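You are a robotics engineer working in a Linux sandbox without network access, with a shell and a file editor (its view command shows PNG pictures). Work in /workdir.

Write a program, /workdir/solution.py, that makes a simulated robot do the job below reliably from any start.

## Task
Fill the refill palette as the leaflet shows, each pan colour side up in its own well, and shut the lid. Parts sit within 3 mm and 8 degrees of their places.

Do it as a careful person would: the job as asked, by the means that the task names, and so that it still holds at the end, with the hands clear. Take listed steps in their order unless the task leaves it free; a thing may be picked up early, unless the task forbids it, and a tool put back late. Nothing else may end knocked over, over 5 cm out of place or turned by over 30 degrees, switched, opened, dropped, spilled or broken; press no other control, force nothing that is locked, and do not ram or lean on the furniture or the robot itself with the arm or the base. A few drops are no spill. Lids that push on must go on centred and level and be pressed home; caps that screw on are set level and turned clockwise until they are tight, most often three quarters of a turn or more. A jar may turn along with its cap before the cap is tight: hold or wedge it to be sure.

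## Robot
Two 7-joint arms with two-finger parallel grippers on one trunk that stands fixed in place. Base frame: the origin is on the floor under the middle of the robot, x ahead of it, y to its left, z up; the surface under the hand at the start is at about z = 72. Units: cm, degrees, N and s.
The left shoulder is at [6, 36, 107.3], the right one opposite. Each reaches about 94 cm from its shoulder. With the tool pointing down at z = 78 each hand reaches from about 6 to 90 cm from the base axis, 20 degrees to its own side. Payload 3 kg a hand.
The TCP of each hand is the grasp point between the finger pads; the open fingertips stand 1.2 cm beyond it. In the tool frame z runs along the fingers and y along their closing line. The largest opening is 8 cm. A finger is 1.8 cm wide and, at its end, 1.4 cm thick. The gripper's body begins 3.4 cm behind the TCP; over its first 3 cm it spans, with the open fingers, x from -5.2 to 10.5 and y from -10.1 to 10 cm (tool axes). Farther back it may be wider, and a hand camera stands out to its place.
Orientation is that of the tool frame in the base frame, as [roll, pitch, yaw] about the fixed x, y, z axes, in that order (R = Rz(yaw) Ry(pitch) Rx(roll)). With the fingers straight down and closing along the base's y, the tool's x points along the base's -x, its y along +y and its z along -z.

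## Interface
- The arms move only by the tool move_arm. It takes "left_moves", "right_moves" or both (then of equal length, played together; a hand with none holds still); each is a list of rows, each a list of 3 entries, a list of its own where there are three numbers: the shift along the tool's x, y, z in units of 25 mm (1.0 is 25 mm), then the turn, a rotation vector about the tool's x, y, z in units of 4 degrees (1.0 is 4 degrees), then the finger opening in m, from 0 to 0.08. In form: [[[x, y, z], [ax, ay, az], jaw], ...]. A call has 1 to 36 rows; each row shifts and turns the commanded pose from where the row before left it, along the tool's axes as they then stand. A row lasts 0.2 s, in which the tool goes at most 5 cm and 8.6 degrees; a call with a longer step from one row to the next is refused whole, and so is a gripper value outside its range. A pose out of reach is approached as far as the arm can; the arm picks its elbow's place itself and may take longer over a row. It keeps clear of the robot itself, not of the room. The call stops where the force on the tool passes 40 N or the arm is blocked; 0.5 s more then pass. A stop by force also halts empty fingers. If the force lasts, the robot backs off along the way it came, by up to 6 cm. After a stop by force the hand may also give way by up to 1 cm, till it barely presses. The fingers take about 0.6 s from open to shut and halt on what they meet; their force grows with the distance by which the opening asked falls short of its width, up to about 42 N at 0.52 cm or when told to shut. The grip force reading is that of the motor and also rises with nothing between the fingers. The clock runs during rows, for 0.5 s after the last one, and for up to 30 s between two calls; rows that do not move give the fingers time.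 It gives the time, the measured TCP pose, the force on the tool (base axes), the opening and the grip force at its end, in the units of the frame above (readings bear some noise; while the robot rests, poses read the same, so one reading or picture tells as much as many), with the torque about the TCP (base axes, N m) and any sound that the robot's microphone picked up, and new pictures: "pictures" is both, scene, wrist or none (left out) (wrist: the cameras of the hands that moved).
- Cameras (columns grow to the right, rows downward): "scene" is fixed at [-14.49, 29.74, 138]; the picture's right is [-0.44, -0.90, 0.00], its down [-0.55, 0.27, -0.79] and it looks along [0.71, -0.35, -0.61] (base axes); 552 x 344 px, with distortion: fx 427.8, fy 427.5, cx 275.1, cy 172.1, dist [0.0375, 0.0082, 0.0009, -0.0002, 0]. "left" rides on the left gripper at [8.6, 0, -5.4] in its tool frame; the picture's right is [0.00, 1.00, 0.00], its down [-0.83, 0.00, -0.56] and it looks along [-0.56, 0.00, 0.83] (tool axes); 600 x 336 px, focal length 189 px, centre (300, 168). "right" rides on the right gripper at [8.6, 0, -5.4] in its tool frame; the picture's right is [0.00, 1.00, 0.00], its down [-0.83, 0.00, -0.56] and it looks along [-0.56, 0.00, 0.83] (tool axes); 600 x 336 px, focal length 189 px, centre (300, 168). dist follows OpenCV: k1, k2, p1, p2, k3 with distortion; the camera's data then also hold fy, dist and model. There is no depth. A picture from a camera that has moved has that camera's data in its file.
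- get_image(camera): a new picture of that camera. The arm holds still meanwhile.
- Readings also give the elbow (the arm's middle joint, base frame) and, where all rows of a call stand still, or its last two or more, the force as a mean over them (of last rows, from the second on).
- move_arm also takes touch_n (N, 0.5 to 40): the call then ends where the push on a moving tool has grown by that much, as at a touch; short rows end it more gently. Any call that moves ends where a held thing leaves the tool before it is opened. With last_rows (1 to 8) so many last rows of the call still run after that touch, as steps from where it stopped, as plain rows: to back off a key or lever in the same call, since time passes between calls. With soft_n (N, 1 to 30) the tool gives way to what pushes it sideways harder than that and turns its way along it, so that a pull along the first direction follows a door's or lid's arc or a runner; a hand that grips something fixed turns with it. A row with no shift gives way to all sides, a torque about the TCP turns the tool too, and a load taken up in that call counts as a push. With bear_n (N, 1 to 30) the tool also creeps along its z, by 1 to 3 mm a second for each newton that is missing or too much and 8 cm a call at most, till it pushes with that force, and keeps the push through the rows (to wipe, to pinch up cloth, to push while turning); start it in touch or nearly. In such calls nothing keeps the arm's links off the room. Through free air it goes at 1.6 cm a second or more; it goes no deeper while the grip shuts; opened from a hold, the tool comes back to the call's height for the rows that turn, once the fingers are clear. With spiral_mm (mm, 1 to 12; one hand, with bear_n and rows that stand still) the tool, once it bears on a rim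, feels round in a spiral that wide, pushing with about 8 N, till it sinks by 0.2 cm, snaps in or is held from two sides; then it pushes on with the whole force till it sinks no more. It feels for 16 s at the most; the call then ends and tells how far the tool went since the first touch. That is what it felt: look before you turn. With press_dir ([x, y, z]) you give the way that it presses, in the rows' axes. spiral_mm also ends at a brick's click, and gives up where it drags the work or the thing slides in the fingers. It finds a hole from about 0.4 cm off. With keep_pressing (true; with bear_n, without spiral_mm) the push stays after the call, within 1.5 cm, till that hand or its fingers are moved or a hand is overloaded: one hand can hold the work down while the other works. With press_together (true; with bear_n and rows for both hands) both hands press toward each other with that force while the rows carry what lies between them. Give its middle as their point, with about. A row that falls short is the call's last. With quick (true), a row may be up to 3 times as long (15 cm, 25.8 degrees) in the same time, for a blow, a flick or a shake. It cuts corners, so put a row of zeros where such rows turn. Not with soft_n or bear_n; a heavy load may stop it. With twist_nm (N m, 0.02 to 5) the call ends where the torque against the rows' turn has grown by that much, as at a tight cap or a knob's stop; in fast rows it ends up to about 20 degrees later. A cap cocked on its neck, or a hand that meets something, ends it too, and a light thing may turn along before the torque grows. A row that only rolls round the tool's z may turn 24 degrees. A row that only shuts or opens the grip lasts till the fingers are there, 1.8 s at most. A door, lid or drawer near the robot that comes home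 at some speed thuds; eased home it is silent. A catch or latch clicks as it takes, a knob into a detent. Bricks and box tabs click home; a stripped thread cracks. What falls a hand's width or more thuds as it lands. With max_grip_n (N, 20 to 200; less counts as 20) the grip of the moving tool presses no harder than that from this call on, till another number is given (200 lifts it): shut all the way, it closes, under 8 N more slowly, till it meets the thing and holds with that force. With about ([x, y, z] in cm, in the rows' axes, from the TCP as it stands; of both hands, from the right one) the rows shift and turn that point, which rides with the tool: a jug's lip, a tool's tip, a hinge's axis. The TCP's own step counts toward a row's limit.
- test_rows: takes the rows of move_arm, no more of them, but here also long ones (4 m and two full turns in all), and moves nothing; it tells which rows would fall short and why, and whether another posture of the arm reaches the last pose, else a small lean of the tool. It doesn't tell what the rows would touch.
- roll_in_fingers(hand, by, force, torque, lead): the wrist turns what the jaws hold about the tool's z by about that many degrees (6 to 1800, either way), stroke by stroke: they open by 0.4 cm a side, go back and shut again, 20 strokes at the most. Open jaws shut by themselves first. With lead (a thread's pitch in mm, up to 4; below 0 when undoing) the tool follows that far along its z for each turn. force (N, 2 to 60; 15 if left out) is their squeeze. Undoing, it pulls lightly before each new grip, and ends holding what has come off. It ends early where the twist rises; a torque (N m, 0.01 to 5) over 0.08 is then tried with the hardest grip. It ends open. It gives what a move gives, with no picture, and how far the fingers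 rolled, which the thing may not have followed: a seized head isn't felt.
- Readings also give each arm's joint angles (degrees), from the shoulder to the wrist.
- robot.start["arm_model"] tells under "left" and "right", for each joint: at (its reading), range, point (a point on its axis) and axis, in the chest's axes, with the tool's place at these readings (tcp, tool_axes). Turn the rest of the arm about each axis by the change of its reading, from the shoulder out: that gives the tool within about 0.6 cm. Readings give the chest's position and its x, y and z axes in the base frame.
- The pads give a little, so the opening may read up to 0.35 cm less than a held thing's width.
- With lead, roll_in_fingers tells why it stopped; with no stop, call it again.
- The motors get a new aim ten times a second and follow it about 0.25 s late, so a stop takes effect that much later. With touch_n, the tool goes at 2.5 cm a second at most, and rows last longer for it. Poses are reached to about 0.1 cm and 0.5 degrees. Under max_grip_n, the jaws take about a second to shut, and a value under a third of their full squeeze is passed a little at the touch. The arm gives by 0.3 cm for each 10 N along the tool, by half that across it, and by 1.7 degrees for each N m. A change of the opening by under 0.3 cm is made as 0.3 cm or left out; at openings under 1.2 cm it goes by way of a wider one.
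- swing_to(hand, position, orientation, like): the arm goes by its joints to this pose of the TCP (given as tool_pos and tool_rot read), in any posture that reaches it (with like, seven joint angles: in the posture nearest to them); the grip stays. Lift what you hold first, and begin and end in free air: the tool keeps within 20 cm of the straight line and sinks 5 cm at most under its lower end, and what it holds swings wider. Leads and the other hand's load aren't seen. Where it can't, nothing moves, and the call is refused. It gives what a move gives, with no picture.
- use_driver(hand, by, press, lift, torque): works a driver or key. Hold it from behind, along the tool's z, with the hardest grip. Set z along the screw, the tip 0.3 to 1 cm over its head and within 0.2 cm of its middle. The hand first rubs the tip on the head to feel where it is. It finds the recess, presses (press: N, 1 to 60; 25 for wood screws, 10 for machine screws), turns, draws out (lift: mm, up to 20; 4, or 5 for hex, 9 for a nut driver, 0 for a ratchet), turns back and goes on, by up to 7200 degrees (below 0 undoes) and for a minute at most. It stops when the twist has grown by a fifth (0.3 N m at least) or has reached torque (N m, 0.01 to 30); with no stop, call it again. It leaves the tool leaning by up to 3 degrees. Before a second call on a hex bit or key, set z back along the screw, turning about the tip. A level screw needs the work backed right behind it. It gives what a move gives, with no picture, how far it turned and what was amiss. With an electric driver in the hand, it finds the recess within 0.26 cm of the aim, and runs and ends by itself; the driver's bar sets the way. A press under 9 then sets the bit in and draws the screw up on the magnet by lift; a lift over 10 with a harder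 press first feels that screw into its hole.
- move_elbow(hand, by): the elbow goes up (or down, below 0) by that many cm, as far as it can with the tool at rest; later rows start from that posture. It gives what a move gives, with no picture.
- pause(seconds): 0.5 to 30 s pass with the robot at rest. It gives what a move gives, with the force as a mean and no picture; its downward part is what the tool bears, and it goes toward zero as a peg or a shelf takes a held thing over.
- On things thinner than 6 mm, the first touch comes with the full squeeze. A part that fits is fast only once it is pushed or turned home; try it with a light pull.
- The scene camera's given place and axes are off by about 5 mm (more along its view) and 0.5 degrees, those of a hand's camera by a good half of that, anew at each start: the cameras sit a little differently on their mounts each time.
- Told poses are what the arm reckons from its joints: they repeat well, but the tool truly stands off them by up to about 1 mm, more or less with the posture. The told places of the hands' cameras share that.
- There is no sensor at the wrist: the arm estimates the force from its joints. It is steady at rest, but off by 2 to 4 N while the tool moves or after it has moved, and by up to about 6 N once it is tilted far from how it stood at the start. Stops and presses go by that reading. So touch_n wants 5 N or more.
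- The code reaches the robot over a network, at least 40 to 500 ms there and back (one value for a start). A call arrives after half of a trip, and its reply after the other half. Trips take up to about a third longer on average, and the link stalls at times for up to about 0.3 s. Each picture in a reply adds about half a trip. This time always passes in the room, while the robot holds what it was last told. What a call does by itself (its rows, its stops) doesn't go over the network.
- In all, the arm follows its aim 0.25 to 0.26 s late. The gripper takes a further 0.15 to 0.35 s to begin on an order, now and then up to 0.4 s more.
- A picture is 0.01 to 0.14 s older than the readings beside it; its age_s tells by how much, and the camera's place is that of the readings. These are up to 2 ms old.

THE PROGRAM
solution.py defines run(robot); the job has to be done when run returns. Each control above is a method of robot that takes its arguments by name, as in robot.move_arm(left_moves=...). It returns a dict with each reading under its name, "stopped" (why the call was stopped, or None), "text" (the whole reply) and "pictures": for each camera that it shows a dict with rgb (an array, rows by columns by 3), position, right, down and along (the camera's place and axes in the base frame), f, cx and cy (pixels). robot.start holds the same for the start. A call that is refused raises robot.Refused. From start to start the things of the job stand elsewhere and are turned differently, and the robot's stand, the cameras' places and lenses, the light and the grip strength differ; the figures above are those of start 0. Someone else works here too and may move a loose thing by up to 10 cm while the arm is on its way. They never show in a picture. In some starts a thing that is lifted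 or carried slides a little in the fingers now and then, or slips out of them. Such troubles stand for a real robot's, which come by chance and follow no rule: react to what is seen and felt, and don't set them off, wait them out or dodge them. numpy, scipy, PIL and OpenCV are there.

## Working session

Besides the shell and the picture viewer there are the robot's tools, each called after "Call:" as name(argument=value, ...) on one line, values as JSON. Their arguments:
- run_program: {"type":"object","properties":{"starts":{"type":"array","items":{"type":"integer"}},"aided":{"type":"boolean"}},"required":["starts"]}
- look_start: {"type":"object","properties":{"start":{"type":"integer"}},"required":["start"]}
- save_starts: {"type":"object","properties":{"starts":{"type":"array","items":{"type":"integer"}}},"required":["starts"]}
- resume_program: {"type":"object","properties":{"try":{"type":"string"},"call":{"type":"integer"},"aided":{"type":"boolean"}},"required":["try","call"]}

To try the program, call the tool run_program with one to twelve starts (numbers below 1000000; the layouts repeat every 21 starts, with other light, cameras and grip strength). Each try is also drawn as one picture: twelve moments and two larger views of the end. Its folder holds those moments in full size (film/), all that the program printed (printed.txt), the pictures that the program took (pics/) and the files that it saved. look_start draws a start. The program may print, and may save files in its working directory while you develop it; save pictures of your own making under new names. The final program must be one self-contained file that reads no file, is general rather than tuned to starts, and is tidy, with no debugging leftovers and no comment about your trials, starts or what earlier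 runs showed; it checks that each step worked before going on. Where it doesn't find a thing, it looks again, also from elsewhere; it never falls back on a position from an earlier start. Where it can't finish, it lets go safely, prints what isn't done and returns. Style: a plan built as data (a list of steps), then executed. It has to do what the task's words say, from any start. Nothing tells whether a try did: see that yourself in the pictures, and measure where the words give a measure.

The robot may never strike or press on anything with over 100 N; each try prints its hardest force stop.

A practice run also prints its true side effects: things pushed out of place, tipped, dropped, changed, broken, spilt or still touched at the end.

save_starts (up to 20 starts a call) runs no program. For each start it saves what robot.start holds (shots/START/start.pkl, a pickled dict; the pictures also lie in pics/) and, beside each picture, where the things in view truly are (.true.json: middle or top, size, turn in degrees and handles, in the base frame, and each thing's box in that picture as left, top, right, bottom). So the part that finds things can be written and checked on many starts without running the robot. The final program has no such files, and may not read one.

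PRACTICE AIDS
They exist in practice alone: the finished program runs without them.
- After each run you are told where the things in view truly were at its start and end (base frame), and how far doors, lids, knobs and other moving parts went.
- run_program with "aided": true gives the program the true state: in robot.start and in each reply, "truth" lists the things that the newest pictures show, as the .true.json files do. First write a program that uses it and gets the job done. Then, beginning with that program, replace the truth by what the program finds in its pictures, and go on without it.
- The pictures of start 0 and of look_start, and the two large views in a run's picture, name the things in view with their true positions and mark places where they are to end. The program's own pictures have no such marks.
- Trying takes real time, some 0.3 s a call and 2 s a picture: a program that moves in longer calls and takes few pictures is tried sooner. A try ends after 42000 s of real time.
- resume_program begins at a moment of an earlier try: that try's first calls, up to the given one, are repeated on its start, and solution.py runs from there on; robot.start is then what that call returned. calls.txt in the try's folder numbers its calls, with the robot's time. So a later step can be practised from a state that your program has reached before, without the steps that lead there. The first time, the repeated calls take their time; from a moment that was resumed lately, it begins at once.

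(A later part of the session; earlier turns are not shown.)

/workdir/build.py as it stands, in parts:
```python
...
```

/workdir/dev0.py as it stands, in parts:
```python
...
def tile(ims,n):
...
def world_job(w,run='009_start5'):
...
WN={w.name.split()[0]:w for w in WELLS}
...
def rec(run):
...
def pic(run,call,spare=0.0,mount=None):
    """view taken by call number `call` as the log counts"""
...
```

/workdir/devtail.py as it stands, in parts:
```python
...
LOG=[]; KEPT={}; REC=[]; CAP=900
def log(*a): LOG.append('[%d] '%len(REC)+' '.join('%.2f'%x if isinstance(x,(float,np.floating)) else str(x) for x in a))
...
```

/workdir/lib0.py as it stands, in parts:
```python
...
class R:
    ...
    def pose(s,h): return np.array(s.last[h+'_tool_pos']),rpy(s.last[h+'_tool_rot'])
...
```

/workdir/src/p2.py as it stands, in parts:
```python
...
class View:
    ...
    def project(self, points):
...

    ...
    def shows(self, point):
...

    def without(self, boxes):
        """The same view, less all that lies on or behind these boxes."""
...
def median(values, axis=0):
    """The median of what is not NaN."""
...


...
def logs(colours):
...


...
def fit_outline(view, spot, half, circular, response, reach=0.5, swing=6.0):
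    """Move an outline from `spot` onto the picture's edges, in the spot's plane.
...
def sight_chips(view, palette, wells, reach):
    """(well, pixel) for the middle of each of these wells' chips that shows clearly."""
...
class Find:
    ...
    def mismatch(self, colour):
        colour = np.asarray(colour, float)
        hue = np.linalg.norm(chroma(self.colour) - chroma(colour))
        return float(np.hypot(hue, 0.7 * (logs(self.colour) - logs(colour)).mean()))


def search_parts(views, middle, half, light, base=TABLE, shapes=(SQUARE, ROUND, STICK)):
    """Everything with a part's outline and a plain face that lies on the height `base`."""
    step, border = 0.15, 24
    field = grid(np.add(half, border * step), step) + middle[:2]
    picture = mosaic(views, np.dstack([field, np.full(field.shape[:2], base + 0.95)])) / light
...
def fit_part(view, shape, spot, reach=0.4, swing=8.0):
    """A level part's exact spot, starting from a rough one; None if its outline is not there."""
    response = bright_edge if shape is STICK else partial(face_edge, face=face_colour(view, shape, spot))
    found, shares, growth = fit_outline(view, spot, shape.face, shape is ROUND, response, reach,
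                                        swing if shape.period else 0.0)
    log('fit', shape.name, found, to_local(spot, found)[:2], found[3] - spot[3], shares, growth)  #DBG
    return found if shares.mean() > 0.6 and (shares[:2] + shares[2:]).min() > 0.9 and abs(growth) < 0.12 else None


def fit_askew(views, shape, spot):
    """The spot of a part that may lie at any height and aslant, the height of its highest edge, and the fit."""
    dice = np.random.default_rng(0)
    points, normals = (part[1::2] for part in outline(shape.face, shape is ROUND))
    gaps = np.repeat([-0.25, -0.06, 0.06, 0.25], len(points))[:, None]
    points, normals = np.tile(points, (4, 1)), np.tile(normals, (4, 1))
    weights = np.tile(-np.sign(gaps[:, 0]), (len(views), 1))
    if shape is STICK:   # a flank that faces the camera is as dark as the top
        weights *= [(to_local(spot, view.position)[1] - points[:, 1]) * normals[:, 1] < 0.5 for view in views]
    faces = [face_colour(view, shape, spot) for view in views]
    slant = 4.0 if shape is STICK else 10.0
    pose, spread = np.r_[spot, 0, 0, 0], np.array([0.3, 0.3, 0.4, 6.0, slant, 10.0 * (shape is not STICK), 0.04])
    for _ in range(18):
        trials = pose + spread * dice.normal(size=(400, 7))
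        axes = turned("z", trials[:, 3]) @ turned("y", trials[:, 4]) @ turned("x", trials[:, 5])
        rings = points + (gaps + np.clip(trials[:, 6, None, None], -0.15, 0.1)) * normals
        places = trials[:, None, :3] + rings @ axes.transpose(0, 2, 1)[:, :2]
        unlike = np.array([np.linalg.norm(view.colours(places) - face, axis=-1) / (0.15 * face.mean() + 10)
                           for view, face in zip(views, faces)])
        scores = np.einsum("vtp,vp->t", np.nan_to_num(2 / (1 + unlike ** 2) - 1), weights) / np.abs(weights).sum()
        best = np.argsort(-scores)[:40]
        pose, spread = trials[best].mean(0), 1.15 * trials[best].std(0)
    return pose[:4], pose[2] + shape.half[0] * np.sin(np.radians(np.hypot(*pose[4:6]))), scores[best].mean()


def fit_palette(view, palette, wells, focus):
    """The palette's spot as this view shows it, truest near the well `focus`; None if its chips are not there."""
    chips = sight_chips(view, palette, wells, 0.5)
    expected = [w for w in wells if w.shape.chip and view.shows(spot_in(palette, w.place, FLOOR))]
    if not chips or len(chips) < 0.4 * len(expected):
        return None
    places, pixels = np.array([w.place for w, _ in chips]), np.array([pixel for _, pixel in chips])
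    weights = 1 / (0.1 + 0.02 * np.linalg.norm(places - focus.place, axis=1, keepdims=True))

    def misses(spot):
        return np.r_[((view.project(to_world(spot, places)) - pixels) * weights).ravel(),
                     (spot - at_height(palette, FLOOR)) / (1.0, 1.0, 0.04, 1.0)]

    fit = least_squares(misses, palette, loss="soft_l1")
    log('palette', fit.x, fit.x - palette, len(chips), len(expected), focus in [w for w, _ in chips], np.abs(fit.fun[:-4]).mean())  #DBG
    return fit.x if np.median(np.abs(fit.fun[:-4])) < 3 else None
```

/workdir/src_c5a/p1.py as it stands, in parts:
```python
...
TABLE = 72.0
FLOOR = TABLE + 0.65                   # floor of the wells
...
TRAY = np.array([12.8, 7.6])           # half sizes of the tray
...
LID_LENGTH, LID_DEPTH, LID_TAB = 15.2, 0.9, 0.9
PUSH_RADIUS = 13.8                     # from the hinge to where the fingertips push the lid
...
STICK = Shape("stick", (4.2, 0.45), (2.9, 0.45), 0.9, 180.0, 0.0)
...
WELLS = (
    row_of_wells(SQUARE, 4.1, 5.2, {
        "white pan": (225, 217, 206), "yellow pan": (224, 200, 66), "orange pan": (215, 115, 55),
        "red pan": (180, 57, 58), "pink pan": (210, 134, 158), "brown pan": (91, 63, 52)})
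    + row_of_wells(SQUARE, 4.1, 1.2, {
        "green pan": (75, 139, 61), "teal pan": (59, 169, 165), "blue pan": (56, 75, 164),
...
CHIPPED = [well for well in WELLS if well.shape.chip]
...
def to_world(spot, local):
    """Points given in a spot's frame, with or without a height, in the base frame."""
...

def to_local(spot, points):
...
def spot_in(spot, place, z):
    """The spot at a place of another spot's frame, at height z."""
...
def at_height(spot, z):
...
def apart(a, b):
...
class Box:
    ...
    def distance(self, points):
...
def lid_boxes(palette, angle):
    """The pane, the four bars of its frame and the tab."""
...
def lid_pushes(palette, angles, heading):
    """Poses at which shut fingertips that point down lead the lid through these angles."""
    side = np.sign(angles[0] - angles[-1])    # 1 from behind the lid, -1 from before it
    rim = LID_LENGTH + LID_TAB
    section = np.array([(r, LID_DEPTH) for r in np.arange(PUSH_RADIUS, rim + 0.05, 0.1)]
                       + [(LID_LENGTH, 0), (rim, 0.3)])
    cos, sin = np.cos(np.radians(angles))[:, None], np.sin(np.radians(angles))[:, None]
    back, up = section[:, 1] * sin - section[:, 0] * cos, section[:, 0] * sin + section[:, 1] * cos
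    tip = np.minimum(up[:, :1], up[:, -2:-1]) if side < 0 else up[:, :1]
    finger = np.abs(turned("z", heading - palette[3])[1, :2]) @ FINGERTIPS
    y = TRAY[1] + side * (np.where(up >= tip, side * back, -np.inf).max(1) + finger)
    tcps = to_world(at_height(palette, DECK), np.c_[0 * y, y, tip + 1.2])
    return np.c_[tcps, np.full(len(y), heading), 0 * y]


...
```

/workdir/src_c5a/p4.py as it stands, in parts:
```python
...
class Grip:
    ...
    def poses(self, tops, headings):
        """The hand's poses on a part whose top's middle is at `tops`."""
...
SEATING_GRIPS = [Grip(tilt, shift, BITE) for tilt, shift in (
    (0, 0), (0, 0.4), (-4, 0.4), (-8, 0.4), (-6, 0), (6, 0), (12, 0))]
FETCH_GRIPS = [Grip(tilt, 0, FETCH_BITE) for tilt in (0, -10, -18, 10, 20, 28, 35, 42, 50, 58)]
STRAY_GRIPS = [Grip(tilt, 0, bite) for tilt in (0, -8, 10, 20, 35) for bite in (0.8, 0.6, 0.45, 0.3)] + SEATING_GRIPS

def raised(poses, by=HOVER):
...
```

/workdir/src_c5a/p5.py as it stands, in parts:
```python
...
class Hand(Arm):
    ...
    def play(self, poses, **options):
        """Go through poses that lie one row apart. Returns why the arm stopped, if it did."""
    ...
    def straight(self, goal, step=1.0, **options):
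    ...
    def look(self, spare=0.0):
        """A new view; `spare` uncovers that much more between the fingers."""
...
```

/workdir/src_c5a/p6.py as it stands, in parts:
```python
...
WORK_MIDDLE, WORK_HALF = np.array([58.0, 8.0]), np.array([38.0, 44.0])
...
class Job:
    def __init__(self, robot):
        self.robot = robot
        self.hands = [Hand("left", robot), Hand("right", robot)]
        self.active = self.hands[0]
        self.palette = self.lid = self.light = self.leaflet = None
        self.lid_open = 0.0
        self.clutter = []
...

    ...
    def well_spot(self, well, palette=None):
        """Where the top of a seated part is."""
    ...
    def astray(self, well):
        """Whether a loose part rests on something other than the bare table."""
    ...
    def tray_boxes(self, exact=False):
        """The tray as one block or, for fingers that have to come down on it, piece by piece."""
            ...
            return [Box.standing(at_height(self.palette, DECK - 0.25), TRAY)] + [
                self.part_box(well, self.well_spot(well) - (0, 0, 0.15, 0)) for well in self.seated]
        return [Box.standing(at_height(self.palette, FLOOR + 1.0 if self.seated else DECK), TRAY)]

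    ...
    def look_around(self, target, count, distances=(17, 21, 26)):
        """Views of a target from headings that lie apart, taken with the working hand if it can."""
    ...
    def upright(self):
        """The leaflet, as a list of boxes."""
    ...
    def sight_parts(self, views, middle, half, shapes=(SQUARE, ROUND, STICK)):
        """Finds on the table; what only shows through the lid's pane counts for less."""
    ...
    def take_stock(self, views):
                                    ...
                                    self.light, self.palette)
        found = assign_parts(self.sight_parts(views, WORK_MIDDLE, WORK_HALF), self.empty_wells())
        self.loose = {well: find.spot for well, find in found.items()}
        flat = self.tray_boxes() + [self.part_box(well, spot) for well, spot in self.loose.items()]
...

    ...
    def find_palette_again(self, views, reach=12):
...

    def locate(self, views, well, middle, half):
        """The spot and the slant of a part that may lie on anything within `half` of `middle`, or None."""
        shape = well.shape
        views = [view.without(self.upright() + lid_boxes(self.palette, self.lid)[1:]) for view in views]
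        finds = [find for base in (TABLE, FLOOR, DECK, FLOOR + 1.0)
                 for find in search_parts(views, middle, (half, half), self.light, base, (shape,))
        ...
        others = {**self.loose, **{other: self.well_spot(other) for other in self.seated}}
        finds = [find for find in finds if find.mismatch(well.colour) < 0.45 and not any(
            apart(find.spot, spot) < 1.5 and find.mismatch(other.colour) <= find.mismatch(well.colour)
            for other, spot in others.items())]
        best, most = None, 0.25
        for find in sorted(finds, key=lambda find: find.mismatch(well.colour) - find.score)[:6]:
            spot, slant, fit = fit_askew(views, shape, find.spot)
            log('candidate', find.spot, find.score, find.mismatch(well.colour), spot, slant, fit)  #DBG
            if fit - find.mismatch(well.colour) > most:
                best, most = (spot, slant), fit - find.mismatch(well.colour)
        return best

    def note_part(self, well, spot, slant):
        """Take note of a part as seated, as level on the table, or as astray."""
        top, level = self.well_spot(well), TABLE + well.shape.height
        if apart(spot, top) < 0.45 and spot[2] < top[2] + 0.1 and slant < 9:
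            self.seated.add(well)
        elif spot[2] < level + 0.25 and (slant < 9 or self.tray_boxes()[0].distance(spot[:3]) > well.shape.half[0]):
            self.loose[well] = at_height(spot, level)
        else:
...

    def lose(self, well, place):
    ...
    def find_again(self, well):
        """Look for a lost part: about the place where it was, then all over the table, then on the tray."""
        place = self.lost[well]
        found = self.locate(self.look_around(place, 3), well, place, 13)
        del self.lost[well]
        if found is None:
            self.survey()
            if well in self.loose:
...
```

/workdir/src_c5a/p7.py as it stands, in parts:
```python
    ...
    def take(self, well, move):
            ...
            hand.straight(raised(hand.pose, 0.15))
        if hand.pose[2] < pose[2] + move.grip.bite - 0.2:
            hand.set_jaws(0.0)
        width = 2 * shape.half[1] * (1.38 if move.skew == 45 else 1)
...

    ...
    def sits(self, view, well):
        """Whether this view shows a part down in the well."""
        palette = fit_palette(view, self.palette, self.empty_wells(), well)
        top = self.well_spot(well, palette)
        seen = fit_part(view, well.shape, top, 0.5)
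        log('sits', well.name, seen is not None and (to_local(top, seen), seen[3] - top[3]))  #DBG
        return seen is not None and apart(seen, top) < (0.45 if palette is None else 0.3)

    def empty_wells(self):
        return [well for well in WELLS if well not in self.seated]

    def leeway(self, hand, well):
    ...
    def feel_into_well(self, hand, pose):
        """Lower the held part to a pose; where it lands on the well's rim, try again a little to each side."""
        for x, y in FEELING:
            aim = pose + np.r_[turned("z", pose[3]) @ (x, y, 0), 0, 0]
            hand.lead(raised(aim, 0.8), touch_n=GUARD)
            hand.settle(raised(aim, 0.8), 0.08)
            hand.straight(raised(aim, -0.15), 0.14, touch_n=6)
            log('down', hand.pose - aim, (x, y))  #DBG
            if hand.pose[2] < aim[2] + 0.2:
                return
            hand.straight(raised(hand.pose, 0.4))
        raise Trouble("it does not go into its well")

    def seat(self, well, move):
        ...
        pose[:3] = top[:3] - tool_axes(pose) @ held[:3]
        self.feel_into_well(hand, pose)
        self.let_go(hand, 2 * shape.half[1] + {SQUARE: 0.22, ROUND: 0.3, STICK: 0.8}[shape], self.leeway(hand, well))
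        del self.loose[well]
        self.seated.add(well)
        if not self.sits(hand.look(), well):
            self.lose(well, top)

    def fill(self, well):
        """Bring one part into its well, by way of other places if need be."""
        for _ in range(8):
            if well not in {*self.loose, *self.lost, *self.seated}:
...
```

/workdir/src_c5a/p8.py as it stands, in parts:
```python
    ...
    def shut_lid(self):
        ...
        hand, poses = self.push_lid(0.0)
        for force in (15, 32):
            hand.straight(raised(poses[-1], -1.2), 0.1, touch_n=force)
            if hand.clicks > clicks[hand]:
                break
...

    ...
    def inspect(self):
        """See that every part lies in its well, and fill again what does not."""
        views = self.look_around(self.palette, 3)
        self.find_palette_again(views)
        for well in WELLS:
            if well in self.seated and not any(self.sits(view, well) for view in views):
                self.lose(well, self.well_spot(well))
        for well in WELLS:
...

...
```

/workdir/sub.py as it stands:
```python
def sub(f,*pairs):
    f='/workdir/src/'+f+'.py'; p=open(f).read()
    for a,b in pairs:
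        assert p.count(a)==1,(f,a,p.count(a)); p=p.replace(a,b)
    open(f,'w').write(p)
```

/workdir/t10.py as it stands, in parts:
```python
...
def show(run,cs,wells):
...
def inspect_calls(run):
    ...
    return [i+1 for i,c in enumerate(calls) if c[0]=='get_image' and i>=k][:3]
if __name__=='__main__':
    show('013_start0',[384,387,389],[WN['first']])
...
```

View /workdir/v/a.png

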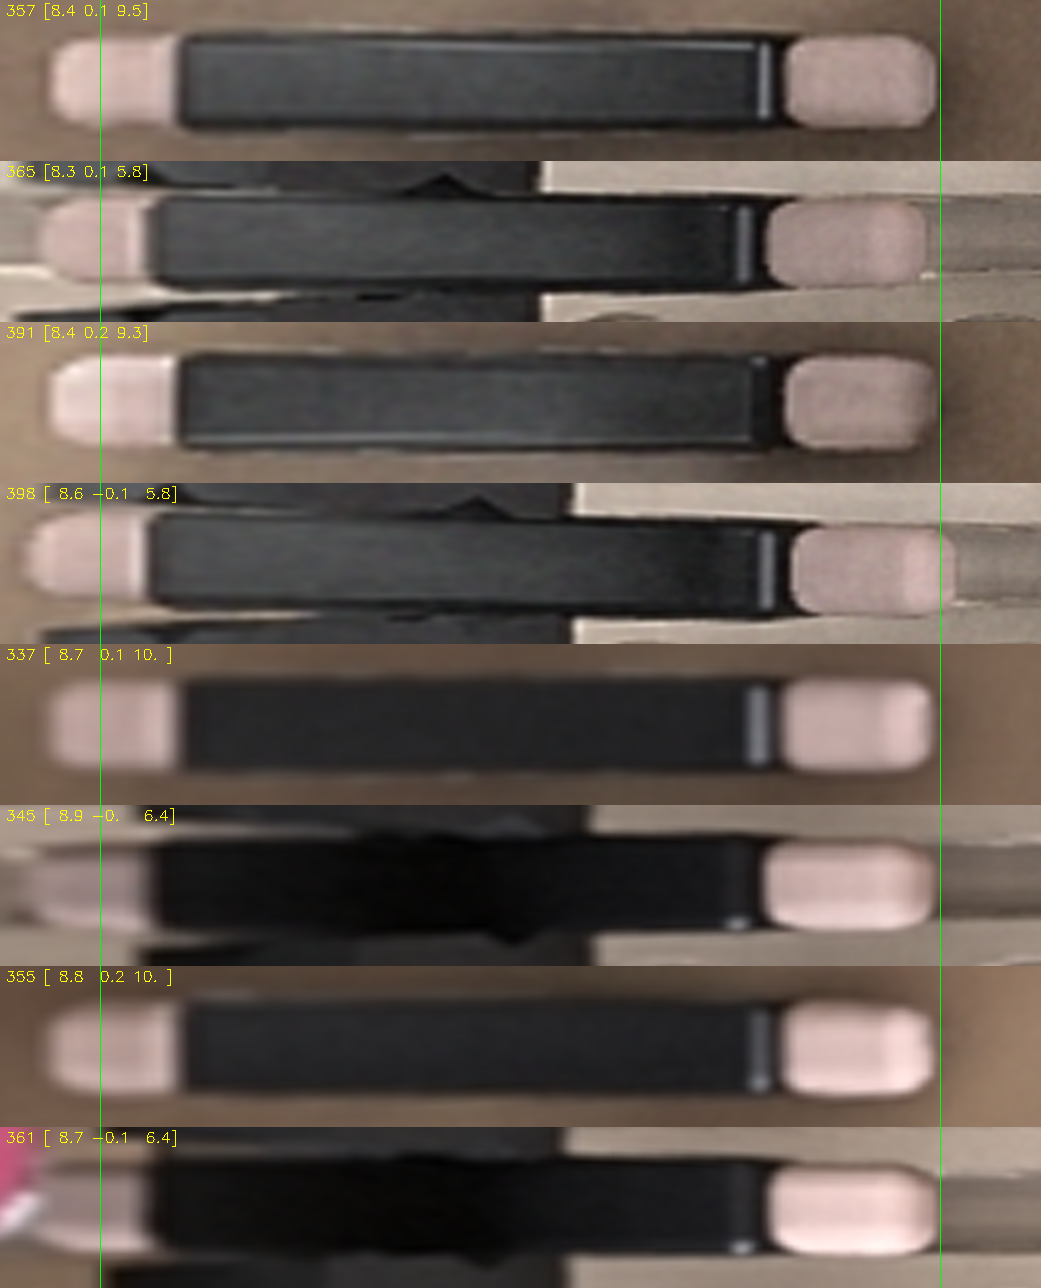

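```bash
cd /workdir && python - <<'E'
from sub import sub
sub('p1',('''    rim = LID_LENGTH + LID_TAB
    section = np.array([(r, LID_DEPTH) for r in np.arange(PUSH_RADIUS, rim + 0.05, 0.1)]
                       + [(LID_LENGTH, 0), (rim, 0.3)])
    cos, sin = np.cos(np.radians(angles))[:, None], np.sin(np.radians(angles))[:, None]
    back, up = section[:, 1] * sin - section[:, 0] * cos, section[:, 0] * sin + section[:, 1] * cos
''','''    rim = LID_LENGTH + LID_TAB
    reach = np.interp(angles, (5, 35), (rim - 0.4, PUSH_RADIUS))    # the catch is pressed at the very edge
    radii = np.c_[np.linspace(reach, rim, 24).T, np.tile((LID_LENGTH, rim), (len(angles), 1))]
    depths = np.r_[np.full(24, LID_DEPTH), 0, 0.3]
    cos, sin = np.cos(np.radians(angles))[:, None], np.sin(np.radians(angles))[:, None]
    back, up = depths * sin - radii * cos, radii * sin + depths * cos
'''))
sub('p2',('''    log('fit', shape.name,''','''    if shape is STICK:   # the dark end that faces the camera makes the handle seem longer that way
        along, _, above = to_local(found, view.position)
        found[:3] = to_world(found, (-0.12 * np.clip(along / above, -1, 1), 0))
    log('fit', shape.name,'''),
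('''        weights *= [(to_local(spot, view.position)[1] - points[:, 1]) * normals[:, 1] < 0.5 for view in views]
''','''        weights *= [((to_local(spot, view.position)[:2] - points) * normals).sum(1) < 0.5 for view in views]
'''),
('''        scores = np.einsum("vtp,vp->t", np.nan_to_num(2 / (1 + unlike ** 2) - 1), weights) / np.abs(weights).sum()
''','''        shown = np.einsum("vtp,vp->t", np.isfinite(unlike), np.abs(weights)).max() + 10
        scores = np.einsum("vtp,vp->t", np.nan_to_num(2 / (1 + unlike ** 2) - 1), weights) / shown
'''))
p=open('src/p2.py').read()
a=p.index('def fit_palette')
p=p[:a]+'''def fit_palette(view, palette, filled, focus):
    """The palette's spot as this view shows it, truest near the well `focus`; None if it is not there."""
    marks = {well: np.r_[well.place, well.shape.height * (well in filled)] for well in CHIPPED}
    expected = [well for well in CHIPPED if view.shows(to_world(palette, marks[well]))]
    seen = sight_chips(view, palette, [well for well in expected if well not in filled], 0.5)
    pans = [(well, fit_part(view, well.shape, np.r_[to_world(palette, marks[well]), palette[3]], 0.5, 0.0))
            for well in expected if well in filled]
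    seen += [(well, view.project(spot[:3])) for well, spot in pans if spot is not None]
    if len(seen) < max(0.4 * len(expected), 2):
        return None
    places, pixels = np.array([marks[well] for well, _ in seen]), np.array([pixel for _, pixel in seen])
    doubts = 0.1 + 0.02 * np.linalg.norm(places[:, :2] - focus.place, axis=1) + 0.6 * places[:, 2]

    def misses(spot):
        return np.r_[((view.project(to_world(spot, places)) - pixels) / doubts[:, None]).ravel(),
                     (spot - at_height(palette, FLOOR)) / (1.0, 1.0, 0.04, 1.0)]

    fit = least_squares(misses, palette, loss="soft_l1")
    log('palette', fit.x, fit.x - palette, len(seen), len(expected), focus in [w for w, _ in seen], np.abs(fit.fun[:-4]).mean())  #DBG
    return fit.x if np.median(np.abs(fit.fun[:-4])) < 3 else None
'''
open('src/p2.py','w').write(p)
sub('p4',('''for bite in (0.8, 0.6, 0.45, 0.3)] + SEATING_GRIPS''','''for bite in (0.8, 0.6, 0.45, 0.3, 0.15)] + SEATING_GRIPS'''))
sub('p6',('''self.well_spot(well) - (0, 0, 0.15, 0))''','''self.well_spot(well) - (0, 0, 0.25, 0))'''),
('''        """The spot and the slant of a part that may lie on anything within `half` of `middle`, or None."""
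        shape = well.shape
        views = [view.without(self.upright() + lid_boxes(self.palette, self.lid)[1:]) for view in views]
''','''        """The spot and the highest edge of a part that may lie on anything within `half` of `middle`, or None."""
        shape, views = well.shape, self.unhidden(views)
        if self.shows_seated(views, well):
            return self.well_spot(well), FLOOR
'''),
('''            spot, slant, fit = fit_askew(views, shape, find.spot)
            log('candidate', find.spot, find.score, find.mismatch(well.colour), spot, slant, fit)  #DBG
            if fit - find.mismatch(well.colour) > most:
                best, most = (spot, slant), fit - find.mismatch(well.colour)
''','''            spot, highest, fit = fit_askew(views, shape, find.spot)
            log('candidate', find.spot, find.score, find.mismatch(well.colour), spot, highest, fit)  #DBG
            if fit - find.mismatch(well.colour) > most:
                best, most = (spot, highest), fit - find.mismatch(well.colour)
'''),
('''    def locate(self, views, well, middle, half):
''','''    def unhidden(self, views):
        return [view.without(self.upright() + lid_boxes(self.palette, self.lid)[1:]) for view in views]

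    def place_palette(self, views, well):
        """Take up small shifts of the palette from near views."""
        fits = [fit for view in views if (fit := fit_palette(view, self.palette, self.seated, well)) is not None]
        if fits:
            self.palette = at_height(np.mean(fits, 0), FLOOR)

    def in_well(self, well, spot, highest):
        top = self.well_spot(well)
        return (apart(spot, top) < 0.3 and spot[2] > top[2] - 0.35
                and highest < top[2] + (0.08 if well.shape is STICK else 0.25))

    def shows_seated(self, views, well):
        """Whether at least two of these views show a part lying level on the floor of its well."""
        views = [view for view in views if view.shows(self.well_spot(well))]
        if len(views) < 2:
            return False
        spot, highest, fit = fit_askew(views, well.shape, self.well_spot(well))
        log('seated?', well.name, to_local(self.well_spot(well), spot), highest - self.well_spot(well)[2], fit, len(views), fit > 0.4 and self.in_well(well, spot, highest))  #DBG
        return fit > 0.4 and self.in_well(well, spot, highest)

    def locate(self, views, well, middle, half):
'''),
('''    def note_part(self, well, spot, slant):
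        """Take note of a part as seated, as level on the table, or as astray."""
        top, level = self.well_spot(well), TABLE + well.shape.height
        if apart(spot, top) < 0.45 and spot[2] < top[2] + 0.1 and slant < 9:
            self.seated.add(well)
        elif spot[2] < level + 0.25 and (slant < 9 or self.tray_boxes()[0].distance(spot[:3]) > well.shape.half[0]):
''','''    def note_part(self, well, spot, highest):
        """Take note of a part as seated, as level on the table, or as astray."""
        level = TABLE + well.shape.height
        if self.in_well(well, spot, highest):
            self.seated.add(well)
        elif highest < level + 0.45:
'''),
('''        place = self.lost[well]
        found = self.locate(self.look_around(place, 3), well, place, 13)
''','''        place = self.lost[well]
        views = self.look_around(place, 3)
        self.place_palette(views, well)
        found = self.locate(views, well, place, 13)
'''))
sub('p7',('''        if hand.pose[2] < pose[2] + move.grip.bite - 0.2:
''','''        if astray or hand.pose[2] < pose[2] + move.grip.bite - 0.2:
'''),
('''        """Whether this view shows a part down in the well."""
        palette = fit_palette(view, self.palette, self.empty_wells(), well)
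        top = self.well_spot(well, palette)
        seen = fit_part(view, well.shape, top, 0.5)
''','''        """Whether this view shows a part in the middle of the well."""
        self.place_palette([view], well)
        top = self.well_spot(well)
        seen = fit_part(view, well.shape, top, 0.5)
'''),
('''apart(seen, top) < (0.45 if palette is None else 0.3)

    def empty_wells(self):
        return [well for well in WELLS if well not in self.seated]
''','''apart(seen, top) < 0.17
'''),
('''        """Lower the held part to a pose; where it lands on the well's rim, try again a little to each side."""
''','''        """Lower the held part to a pose; where it lands on the well's rim, try again a little to each side.

        Returns whether it went all the way down at once.
        """
'''),
('''            if hand.pose[2] < aim[2] + 0.2:
                return
''','''            if hand.pose[2] < aim[2] + 0.2:
                return x == y == 0 and hand.pose[2] < aim[2] + 0.09
'''),
('''fit_palette(view, self.palette, self.empty_wells(), well)
        if palette is None:
            self.find''','''fit_palette(view, self.palette, self.seated, well)
        if palette is None:
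            self.find'''),
('''        self.feel_into_well(hand, pose)
''','''        smoothly = self.feel_into_well(hand, pose)
'''),
('''        del self.loose[well]
        self.seated.add(well)
        if not self.sits(hand.look(), well):
            self.lose(well, top)
''','''        self.lose(well, top)
        if smoothly and self.sits(hand.look(), well):
            del self.lost[well]
            self.seated.add(well)
'''))
sub('p6',('''self.sight_parts(views, WORK_MIDDLE, WORK_HALF), self.empty_wells())''','''self.sight_parts(views, WORK_MIDDLE, WORK_HALF),
                             [well for well in WELLS if well not in self.seated])'''))
sub('p8',('''        for force in (15, 32):
            hand.straight(raised(poses[-1], -1.2), 0.1, touch_n=force)
''','''        for force in (16, 34):
            hand.straight(raised(poses[-1], -2.2), 0.1, touch_n=force)
'''),
('''        views = self.look_around(self.palette, 3)
        self.find_palette_again(views)
        for well in WELLS:
            if well in self.seated and not any(self.sits(view, well) for view in views):
''','''        views = self.look_around(self.palette, 4)
        self.find_palette_again(views)
        views = self.unhidden(views)
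        self.place_palette(views, WELLS[len(WELLS) // 2])
        for well in WELLS:
            if well in self.seated and not self.shows_seated(views, well):
'''))
E
cat > t11.py <<'E'
from dev0 import *
import t10
t10.show('013_start0',[384,387,389],[WN['first']])
for r in ('013_start0','013_start18'): t10.show(r,t10.inspect_calls(r),[WN[k] for k in ('first','second','white','brown','bronzer')])
# empty wells must not pass
t10.show('013_start0',[384,387,389],[WN[k] for k in ('second','highlighter','rose')])
run='013_start0'; st,calls,S=rec(run)
for c,w in ((365,'first'),(469,'bronzer'),(482,'bronzer'),(497,'bronzer')):
    s=S[max(k for k in S if k<c)][1]; v=pic(run,c,1.2); LOG.clear()
    fit_palette(v,s['palette'],{x for x in WELLS if x.name in s['seated']},WN[w]); print(c,LOG[-1])
LOG.clear(); s=S[max(k for k in S if k<469)][1]
print(fit_outline(pic(run,469,1.2),spot_in(s['palette'],WN['bronzer'].place,FLOOR),(0.72,0.72),False,step_edge,0.5,0.0))
print(lid_pushes(np.array([0,0,FLOOR,0]),np.array([119,90,55,35,20,10,5,0.]),90).round(2))
E
python t11.py
```

```text
013_start0 [384, 387, 389] [[-13.0, -6.0, 15.0], [-6.0, -13.0, 15.0], [-6.0, 1.0, 15.0]]
  first ap [0.3  0.14 0.05] yaw 1.7 hi 0.35 fit 0.56 3
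013_start0 [505, 507, 509] [[0.0, 7.0, 15.0], [8.0, -0.0, 15.0], [-0.0, -7.0, 15.0]]
  first ap [0.33 0.24 0.15] yaw 1.8 hi 0.31 fit 0.42 3
  second a [-0.01  0.07 -0.14] yaw -0.1 hi -0.00 fit 0.57 3
  white pa [ 0.03 -0.   -0.03] yaw -0.8 hi 0.15 fit 0.57 3
  brown pa [-0.02  0.04  0.01] yaw -1.6 hi 0.03 fit 0.76 2
  bronzer  [-0.08  0.01  0.01] yaw 0.0 hi 0.08 fit 0.73 3
013_start18 [452, 455, 457] [[0.0, -7.0, 15.0], [7.0, 0.0, 15.0], [3.0, 6.0, 15.0]]
  first ap [-0.05 -0.05 -0.2 ] yaw -0.1 hi -0.16 fit 0.63 3
  second a [ 0.05 -0.05 -0.24] yaw -0.5 hi -0.20 fit 0.63 3
  white pa [-0.01 -0.05 -0.  ] yaw 0.7 hi 0.03 fit 0.58 3
  brown pa [-0.03 -0.04  0.05] yaw -1.0 hi 0.07 fit 0.68 1
  bronzer  [-0.04  0.03  0.15] yaw 0.0 hi 0.38 fit 0.70 3
013_start0 [384, 387, 389] [[-13.0, -6.0, 15.0], [-6.0, -13.0, 15.0], [-6.0, 1.0, 15.0]]
  second a [ 0.54  0.11 -0.77] yaw 0.5 hi -0.23 fit 0.48 3
  highligh [ 0.02  0.08 -0.78] yaw 0.0 hi -0.26 fit 0.27 3
  rose blu [ 0.06  0.02 -0.94] yaw -0.0 hi -0.48 fit 0.32 3
365 [0] palette [ 53.3   -5.16  72.61 106.46] [-0.   -0.06 -0.04  0.03] 8 11 False 0.30
469 [0] palette [ 53.39  -5.29  72.66 106.47] [ 0.   -0.02  0.01  0.06] 9 14 True 0.34
482 [0] palette [ 53.36  -5.28  72.66 106.51] [-0.03 -0.01  0.01  0.1 ] 10 14 True 0.33
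497 [0] palette [ 53.38  -5.25  72.64 106.32] [-0.01  0.02 -0.01 -0.09] 12 13 True 0.75
(array([ 53.8 ,   3.91,  72.65, 106.61]), array([1., 1., 1., 1.]), -0.0005814637039601915)
[[ 0.   17.09 85.98 90.    0.  ]
 [ 0.    9.4  88.15 90.    0.  ]
 [ 0.    1.32 86.17 90.    0.  ]
 [ 0.   -2.29 83.   90.   -0.  ]
 [ 0.   -5.05 80.24 90.   -0.  ]
 [ 0.   -6.49 77.91 90.   -0.  ]
 [ 0.   -7.06 76.61 90.   -0.  ]
 [ 0.   -7.2  75.25 90.   -0.  ]]
```

```bash
cd /workdir && python - <<'E'
from sub import sub
sub('p6',('''        views = [view for view in views if view.shows(self.well_spot(well))]
        if len(views) < 2:
            return False
        spot, highest, fit = fit_askew(views, well.shape, self.well_spot(well))
''','''        top = self.well_spot(well)
        views = [view for view in views if view.shows(top)]
        log('seated finds', well.name, [(round(f.score, 2), round(f.mismatch(well.colour), 2)) for f in search_parts(views, top, (0.5, 0.5), self.light, FLOOR, (well.shape,))] if views else None)  #DBG
        if len(views) < 2 or not any(find.mismatch(well.colour) < 0.5 for find in search_parts(
                views, top, (0.5, 0.5), self.light, FLOOR, (well.shape,))):
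            return False
        spot, highest, fit = fit_askew(views, well.shape, top)
'''),('spot[2] > top[2] - 0.35','spot[2] > top[2] - 0.45'))
E
cat > t11.py <<'E'
from dev0 import *
import t10
def job_at(run,c):
    st,calls,S=rec(run); s=S[max(k for k in S if k<c)][1]; job=world_job(s,run); job.seated={x for x in WELLS if x.name in s['seated']}; job.lid_open=s['lid_open']; return job
if __name__=='__main__':
  for run,cs in (('013_start0',[384,387,389]),('013_start0',[505,507,509]),('013_start18',[452,455,457])):
    job=job_at(run,cs[0]); vs=job.unhidden([pic(run,c) for c in cs]); job.place_palette(vs,WELLS[9]); out=[]
    for w in WELLS:
        LOG.clear(); r=job.shows_seated(vs,w); out.append('%s:%s%s'%(w.name[:4],'Y' if r else 'N',LOG[0].split('[')[-1][:-1].replace(' ','')))
    print(run,' '.join(out))
E
python t11.py
```

```text
013_start0 whit:Y(0.22,0.14) yell:Y(0.32,0.22) oran:Y(0.37,0.1) red :Y(0.16,0.08) pink:N0]seatedfindspinkpanNon brow:N gree:Y(0.48,0.14) teal:Y(0.49,0.33) blue:Y(0.58,0.2) purp:Y(0.57,0.13) grey:Y(0.14,0.11) blac:Y(0.59,0.16) firs:N(0.63,0.07) seco:N high:N(0.32,0.12) rose:N(0.27,0.6) peac:N(0.28,0.57) bron:N(0.26,0.65)
013_start0 whit:Y(0.6,0.02) yell:Y(0.51,0.26) oran:Y(0.49,0.19) red :Y(0.59,0.13) pink:Y(0.61,0.08) brow:Y(0.61,0.09) gree:Y(0.52,0.1) teal:Y(0.56,0.2) blue:Y(0.61,0.13) purp:Y(0.56,0.12) grey:Y(0.41,0.06) blac:Y(0.62,0.05) firs:N seco:Y(0.6,0.03) high:Y(0.56,0.04) rose:Y(0.56,0.04) peac:Y(0.52,0.14) bron:Y(0.6,0.05)
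013_start18 whit:Y(0.57,0.15) yell:Y(0.5,0.41) oran:Y(0.54,0.31) red :Y(0.56,0.23) pink:Y(0.56,0.13) brow:N(0.22,0.11) gree:Y(0.54,0.15) teal:Y(0.55,0.35) blue:Y(0.54,0.22) purp:Y(0.51,0.14) grey:Y(0.52,0.09) blac:Y(0.61,0.08) firs:Y(0.56,0.04) seco:Y(0.6,0.06) high:Y(0.64,0.06) rose:Y(0.55,0.06) peac:Y(0.58,0.07) bron:N(0.54,0.05)
```

```bash
cd /workdir && python - <<'E'
from sub import sub
sub('p2',('''0.7 * (logs(self.colour) - logs(colour)).mean()))
''','''0.7 * (logs(self.colour) - logs(colour)).mean()))

    def passes_for(self, well):
        """Whether no other well's colour suits it clearly better."""
        least = min(self.mismatch(other.colour) for other in WELLS if other.shape is self.shape)
        return self.mismatch(well.colour) < min(least + 0.1, 0.6)
'''))
sub('p6',('''        if len(views) < 2 or not any(find.mismatch(well.colour) < 0.5 for find in search_parts(
''','''        if len(views) < 2 or not any(find.passes_for(well) for find in search_parts(
'''),
('''if find.mismatch(well.colour) < 0.45 and not any(''','''if find.passes_for(well) and not any('''),
('''        best, most = None, 0.25
''','''        best, most = None, 0.33
'''),
('''            if fit - find.mismatch(well.colour) > most:
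                best, most = (spot, highest), fit - find.mismatch(well.colour)
''','''            ground = FLOOR if (np.abs(to_local(self.palette, spot)[:2]) < TRAY).all() else TABLE
            if fit - find.mismatch(well.colour) / 2 > most and spot[2] > ground + shape.height - 0.45:
                best, most = (spot, highest), fit - find.mismatch(well.colour) / 2
'''))
E
python build.py dev && python t11.py | cut -c1-200
cat > rs <<'E'
#!/bin/bash
# rs RUNPREFIX : notable events per run
for d in /workdir/runs/$1*; do r=$(basename $d); echo "== $r"; /workdir/lg $r 0 9999 "${2:-FOUND|SLIP|TROUBLE|STAGE|lid now|real|click|Error}" | sed -E 's/ into its well//; s/set the //; s/stopped in row.*//; s/^(\[[0-9]+\]) play.*(click|thud)/\1 \2/' | cut -c1-${W:-130}; done
E
chmod +x rs
```

```text
1798 lines
013_start0 whit:Y(0.22,0.14) yell:Y(0.32,0.22) oran:Y(0.37,0.1) red :Y(0.16,0.08) pink:N0]seatedfindspinkpanNon brow:N gree:Y(0.48,0.14) teal:Y(0.49,0.33) blue:Y(0.58,0.2) purp:Y(0.57,0.13) grey:Y(0.1
013_start0 whit:Y(0.6,0.02) yell:Y(0.51,0.26) oran:Y(0.49,0.19) red :Y(0.59,0.13) pink:Y(0.61,0.08) brow:Y(0.61,0.09) gree:Y(0.52,0.1) teal:Y(0.56,0.2) blue:Y(0.61,0.13) purp:Y(0.56,0.12) grey:Y(0.41,
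013_start18 whit:Y(0.57,0.15) yell:Y(0.5,0.41) oran:Y(0.54,0.31) red :Y(0.56,0.23) pink:Y(0.56,0.13) brow:N(0.22,0.11) gree:Y(0.54,0.15) teal:Y(0.55,0.35) blue:Y(0.54,0.22) purp:Y(0.51,0.14) grey:Y(0.
```

Call:
run_program(starts=[1,3,7,9], aided=true)

```text
start 1: the program ran to its end; ended at 1202 s after 754 calls; force stops 0; side effects: none; picture: runs/014_start1/film.png
truly, at the start (base frame, cm): refill palette middle [53.9, 0.7, 72.6], turned 177.0 degrees; white eyeshadow pan middle [65.9, 13.7, 72.5], turned -92.0 degrees; yellow eyeshadow pan middle [59.8, 18.9, 72.5], turned 79.0 degrees; orange eyeshadow pan middle [52.8, -14.4, 72.5], turned 39.0 degrees; red eyeshadow pan middle [53.9, 20.1, 72.5], turned 129.0 degrees; pink eyeshadow pan middle [58.3, -18.4, 72.5], turned 157.0 degrees; brown eyeshadow pan middle [47.5, 13.5, 72.5], turned -113.0 degrees; green eyeshadow pan middle [80.1, -16.7, 72.5], turned 46.0 degrees; teal eyeshadow pan middle [89.5, 11.4, 72.5], turned -123.0 degrees; blue eyeshadow pan middle [80.6, 5.4, 72.5], turned 129.0 degrees; purple eyeshadow pan middle [74.6, -13.2, 72.5], turned 92.0 degrees; grey eyeshadow pan middle [75.9, -5.0, 72.5], turned 97.0 degrees; black eyeshadow pan middle [77.4, 0.3, 72.5], turned 170.0 degrees; highlighter pan middle [34.0, 19.7, 72.5], turned -110.0 degrees; rose blush pan middle [40.6, 16.5, 72.5], turned 83.0 degrees; peach blush pan middle [32.7, -1.4, 72.5], turned -157.0 degrees
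truly, at the end (base frame, cm): refill palette middle [54.8, 0.5, 72.6], turned 177.0 degrees; white eyeshadow pan middle [64.6, -5.3, 73.2], turned -93.0 degrees; yellow eyeshadow pan middle [60.5, -5.0, 73.2], turned 177.0 degrees; orange eyeshadow pan middle [56.5, -4.8, 73.2], turned -93.0 degrees; red eyeshadow pan middle [52.4, -4.5, 73.2], turned 177.0 degrees; pink eyeshadow pan middle [48.3, -4.3, 73.2], turned 176.0 degrees; brown eyeshadow pan middle [44.2, -4.0, 73.2], turned -93.0 degrees; green eyeshadow pan middle [64.9, -1.3, 73.2], turned -3.0 degrees; teal eyeshadow pan middle [60.8, -1.1, 73.2], turned -93.0 degrees; blue eyeshadow pan middle [56.7, -0.8, 73.2], turned 87.0 degrees; purple eyeshadow pan middle [52.7, -0.6, 73.2], turned 177.0 degrees; grey eyeshadow pan middle [48.6, -0.3, 73.2], turned 177.0 degrees; black eyeshadow pan middle [44.4, 0.0, 73.2], turned 87.0 degrees; highlighter pan middle [63.6, 2.9, 73.1], turned -143.0 degrees; rose blush pan middle [57.9, 3.4, 73.1], turned 41.0 degrees; peach blush pan middle [52.1, 3.7, 73.1], turned -161.0 degrees
The palette is filled and its lid is shut.
754 calls; slips 3 troubles 4 []

start 3: the program ran to its end; ended at 1166 s after 566 calls; force stops 0; side effects: none; picture: runs/014_start3/film.png
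truly, at the start (base frame, cm): refill palette middle [56.3, 3.7, 72.6], turned -110.0 degrees; white eyeshadow pan middle [57.3, -21.5, 72.5], turned -50.0 degrees; yellow eyeshadow pan middle [78.5, 9.6, 72.5], turned 108.0 degrees; orange eyeshadow pan middle [39.4, -10.4, 72.5], turned -136.0 degrees; red eyeshadow pan middle [83.8, 8.6, 72.5], turned 34.0 degrees; pink eyeshadow pan middle [77.1, -24.9, 72.5], turned -136.0 degrees; brown eyeshadow pan middle [77.5, -7.9, 72.5], turned -71.0 degrees; green eyeshadow pan middle [73.8, 2.4, 72.5], turned -7.0 degrees; teal eyeshadow pan middle [41.5, -17.1, 72.5], turned -176.0 degrees; blue eyeshadow pan middle [82.9, -14.4, 72.5], turned -51.0 degrees; purple eyeshadow pan middle [53.8, -16.5, 72.5], turned -172.0 degrees; grey eyeshadow pan middle [73.8, -17.7, 72.5], turned -77.0 degrees; black eyeshadow pan middle [71.1, -8.8, 72.5], turned -34.0 degrees; highlighter pan middle [29.0, -16.4, 72.5], turned -15.0 degrees; rose blush pan middle [30.8, 0.1, 72.5], turned 22.0 degrees; peach blush pan middle [40.4, 8.8, 72.5], turned -54.0 degrees
truly, at the end (base frame, cm): refill palette middle [56.6, 4.5, 72.6], turned -110.0 degrees; white eyeshadow pan middle [64.9, 12.4, 73.2], turned 160.0 degrees; yellow eyeshadow pan middle [63.6, 8.6, 73.2], turned -109.0 degrees; orange eyeshadow pan middle [62.2, 4.7, 73.2], turned -109.0 degrees; red eyeshadow pan middle [60.9, 0.8, 73.2], turned 70.0 degrees; pink eyeshadow pan middle [59.5, -3.1, 73.2], turned -110.0 degrees; brown eyeshadow pan middle [58.1, -6.9, 73.2], turned 160.0 degrees; green eyeshadow pan middle [61.2, 13.7, 73.2], turned -19.0 degrees; teal eyeshadow pan middle [59.8, 9.9, 73.2], turned 161.0 degrees; blue eyeshadow pan middle [58.4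, 6.0, 73.2], turned -110.0 degrees; purple eyeshadow pan middle [57.1, 2.2, 73.2], turned 160.0 degrees; grey eyeshadow pan middle [55.7, -1.7, 73.2], turned -110.0 degrees; black eyeshadow pan middle [54.4, -5.6, 73.2], turned -20.0 degrees; highlighter pan middle [56.7, 13.7, 73.1], turned -20.0 degrees; rose blush pan middle [54.7, 8.2, 73.1], turned 18.0 degrees; peach blush pan middle [52.8, 2.8, 73.1], turned -58.0 degrees
The palette is filled and its lid is shut.
566 calls; slips 0 troubles 1 []

start 7: the program ran to its end; ended at 1851 s after 900 calls; force stops 0; side effects: rp cheek2 is still touched; rp cheek3 is still touched; picture: runs/014_start7/film.png
truly, at the start (base frame, cm): refill palette middle [58.2, 14.5, 72.6], turned -40.0 degrees; white eyeshadow pan middle [69.0, 25.5, 72.5], turned 162.0 degrees; yellow eyeshadow pan middle [82.1, 31.0, 72.5], turned 154.0 degrees; orange eyeshadow pan middle [53.7, -6.8, 72.5], turned 86.0 degrees; red eyeshadow pan middle [89.2, 41.1, 72.5], turned 2.0 degrees; pink eyeshadow pan middle [82.5, 10.2, 72.5], turned 146.0 degrees; brown eyeshadow pan middle [85.4, 21.5, 72.5], turned 132.0 degrees; green eyeshadow pan middle [75.8, 28.3, 72.5], turned 40.0 degrees; teal eyeshadow pan middle [79.5, 22.3, 72.5], turned 83.0 degrees; blue eyeshadow pan middle [80.4, 15.5, 72.5], turned 97.0 degrees; purple eyeshadow pan middle [77.5, 5.8, 72.5], turned -126.0 degrees; grey eyeshadow pan middle [74.4, 46.5, 72.5], turned -116.0 degrees; black eyeshadow pan middle [72.0, 31.2, 72.5], turned -10.0 degrees; highlighter pan middle [37.0, -0.7, 72.5], turned -91.0 degrees; rose blush pan middle [68.8, -4.1, 72.5], turned -21.0 degrees; peach blush pan middle [46.2, 6.1, 72.5], turned 42.0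 degrees
truly, at the end (base frame, cm): refill palette middle [57.7, 15.0, 72.6], turned -40.0 degrees; white eyeshadow pan middle [53.2, 25.6, 73.2], turned 140.0 degrees; yellow eyeshadow pan middle [56.3, 22.9, 73.2], turned 140.0 degrees; orange eyeshadow pan middle [59.5, 20.3, 73.2], turned 140.0 degrees; red eyeshadow pan middle [62.6, 17.7, 73.2], turned -40.0 degrees; pink eyeshadow pan middle [65.8, 15.1, 73.2], turned -130.0 degrees; brown eyeshadow pan middle [68.9, 12.4, 73.2], turned -130.0 degrees; green eyeshadow pan middle [50.6, 22.5, 73.2], turned 140.0 degrees; teal eyeshadow pan middle [53.8, 19.8, 73.2], turned 50.0 degrees; blue eyeshadow pan middle [56.9, 17.3, 73.2], turned 140.0 degrees; purple eyeshadow pan middle [60.1, 14.7, 73.2], turned -130.0 degrees; grey eyeshadow pan middle [63.2, 12.0, 73.2], turned -130.0 degrees; black eyeshadow pan middle [66.4, 9.4, 73.2], turned -40.0 degrees; highlighter pan middle [49.1, 18.2, 73.1], turned -86.0 degrees; rose blush pan middle [53.5, 14.5, 73.1], turned -15.0 degrees; peach blush pan middle [59.4, 9.2, 73.6], turned 73.0 degrees
options)
           ~~~~~~~~~^^^^^^^^^^^^^^^^^^^^^^^^^^^^^^^^^^^^^^^^^^^^^^^^^^^^^^^^^^^^^^^^^^^^
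  File "solution.py", line 1018, in play
    self.note(self.robot.move_arm(**{f"{self.name}_moves": rows[first:first + 36]}, **options))
              ~~~~~~~~~~~~~~~~~~~^^^^^^^^^^^^^^^^^^^^^^^^^^^^^^^^^^^^^^^^^^^^^^^^^^^^^^^^^^^^^
  File "solution.py", line 1777, in call
    if len(REC)>=CAP: raise RuntimeError('call cap')
                      ^^^^^^^^^^^^^^^^^^^^^^^^^^^^^^
RuntimeError: call cap

900 calls; slips 4 troubles 11 []

start 9: the program ran to its end; ended at 538 s after 244 calls; force stops 1, the hardest at 40 N; side effects: none; picture: runs/014_start9/film.png
truly, at the start (base frame, cm): refill palette middle [51.6, 1.9, 72.6], turned 176.0 degrees; white eyeshadow pan middle [83.2, -3.3, 72.5], turned 174.0 degrees; yellow eyeshadow pan middle [52.6, 16.2, 72.5], turned -116.0 degrees; orange eyeshadow pan middle [80.5, 7.7, 72.5], turned 36.0 degrees; red eyeshadow pan middle [53.7, 21.6, 72.5], turned 40.0 degrees; pink eyeshadow pan middle [64.8, -15.2, 72.5], turned -131.0 degrees; brown eyeshadow pan middle [71.9, 19.4, 72.5], turned -14.0 degrees; green eyeshadow pan middle [70.6, -0.1, 72.5], turned 95.0 degrees; teal eyeshadow pan middle [70.5, -8.0, 72.5], turned 165.0 degrees; blue eyeshadow pan middle [74.9, 8.6, 72.5], turned -110.0 degrees; purple eyeshadow pan middle [88.6, 15.9, 72.5], turned 111.0 degrees; grey eyeshadow pan middle [59.9, 16.0, 72.5], turned 140.0 degrees; black eyeshadow pan middle [74.4, -16.0, 72.5], turned -69.0 degrees; highlighter pan middle [30.2, -6.7, 72.5], turned 179.0 degrees; rose blush pan middle [27.1, 2.0, 72.5], turned 7.0 degrees; peach blush pan middle [25.6, -13.4, 72.5], turned 77.0 degrees
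truly, at the end (base frame, cm): refill palette middle [51.6, 1.9, 72.6], turned 176.0 degrees; white eyeshadow pan middle [61.5, -4.0, 73.2], turned 176.0 degrees; yellow eyeshadow pan middle [57.4, -3.7, 73.2], turned -94.0 degrees; orange eyeshadow pan middle [53.3, -3.5, 73.2], turned -4.0 degrees; red eyeshadow pan middle [49.1, -3.2, 73.2], turned 86.0 degrees; pink eyeshadow pan middle [62.3, -13.3, 72.5], turned 104.0 degrees; brown eyeshadow pan middle [71.9, 19.4, 72.5], turned -14.0 degrees; green eyeshadow pan middle [70.6, -0.1, 72.5], turned 95.0 degrees; teal eyeshadow pan middle [70.5, -8.0, 72.5], turned 165.0 degrees; blue eyeshadow pan middle [74.9, 8.6, 72.5], turned -110.0 degrees; purple eyeshadow pan middle [88.6, 15.9, 72.5], turned 111.0 degrees; grey eyeshadow pan middle [59.9, 16.0, 72.5], turned 140.0 degrees; black eyeshadow pan middle [74.4, -16.0, 72.5], turned -69.0 degrees; highlighter pan middle [30.2, -6.7, 72.5], turned 179.0 degrees; rose blush pan middle [27.1, 2.0, 72.5], turned 7.0 degrees; peach blush pan middle [25.6, -13.4, 72.5], turned 77.0 degrees
Not done: set the pink pan into its well (no hand gets a view of it).
Not done: set the brown pan into its well (no hand gets a view of it).
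Not done: set the green pan into its well (no hand gets a view of it).
Not done: set the teal pan into its well (no hand gets a view of it).
Not done: set the blue pan into its well (no hand gets a view of it).
Not done: set the purple pan into its well (no hand gets a view of it).
Not done: set the grey pan into its well (no hand gets a view of it).
Not done: set the black pan into its well (no hand gets a view of it).
Not done: set the first applicator into its well (no hand gets a view of it).
Not done: set the second applicator into its well (no hand gets a view of it).
Not done: set the highlighter into its well (no hand gets a view of it).
Not done: set the rose blush into its well (no hand gets a view of it).
Not done: set the peach blush into its well (no hand gets a view of it).
Not done: set the bronzer into its well (no hand gets a view of it).
Not done: see every part in its well (no hand gets a view of it).
Not done: shut the lid (an earlier step is not done).
244 calls; slips 1 troubles 103 ['stops so far: 1, the hardest at 40 N']
```

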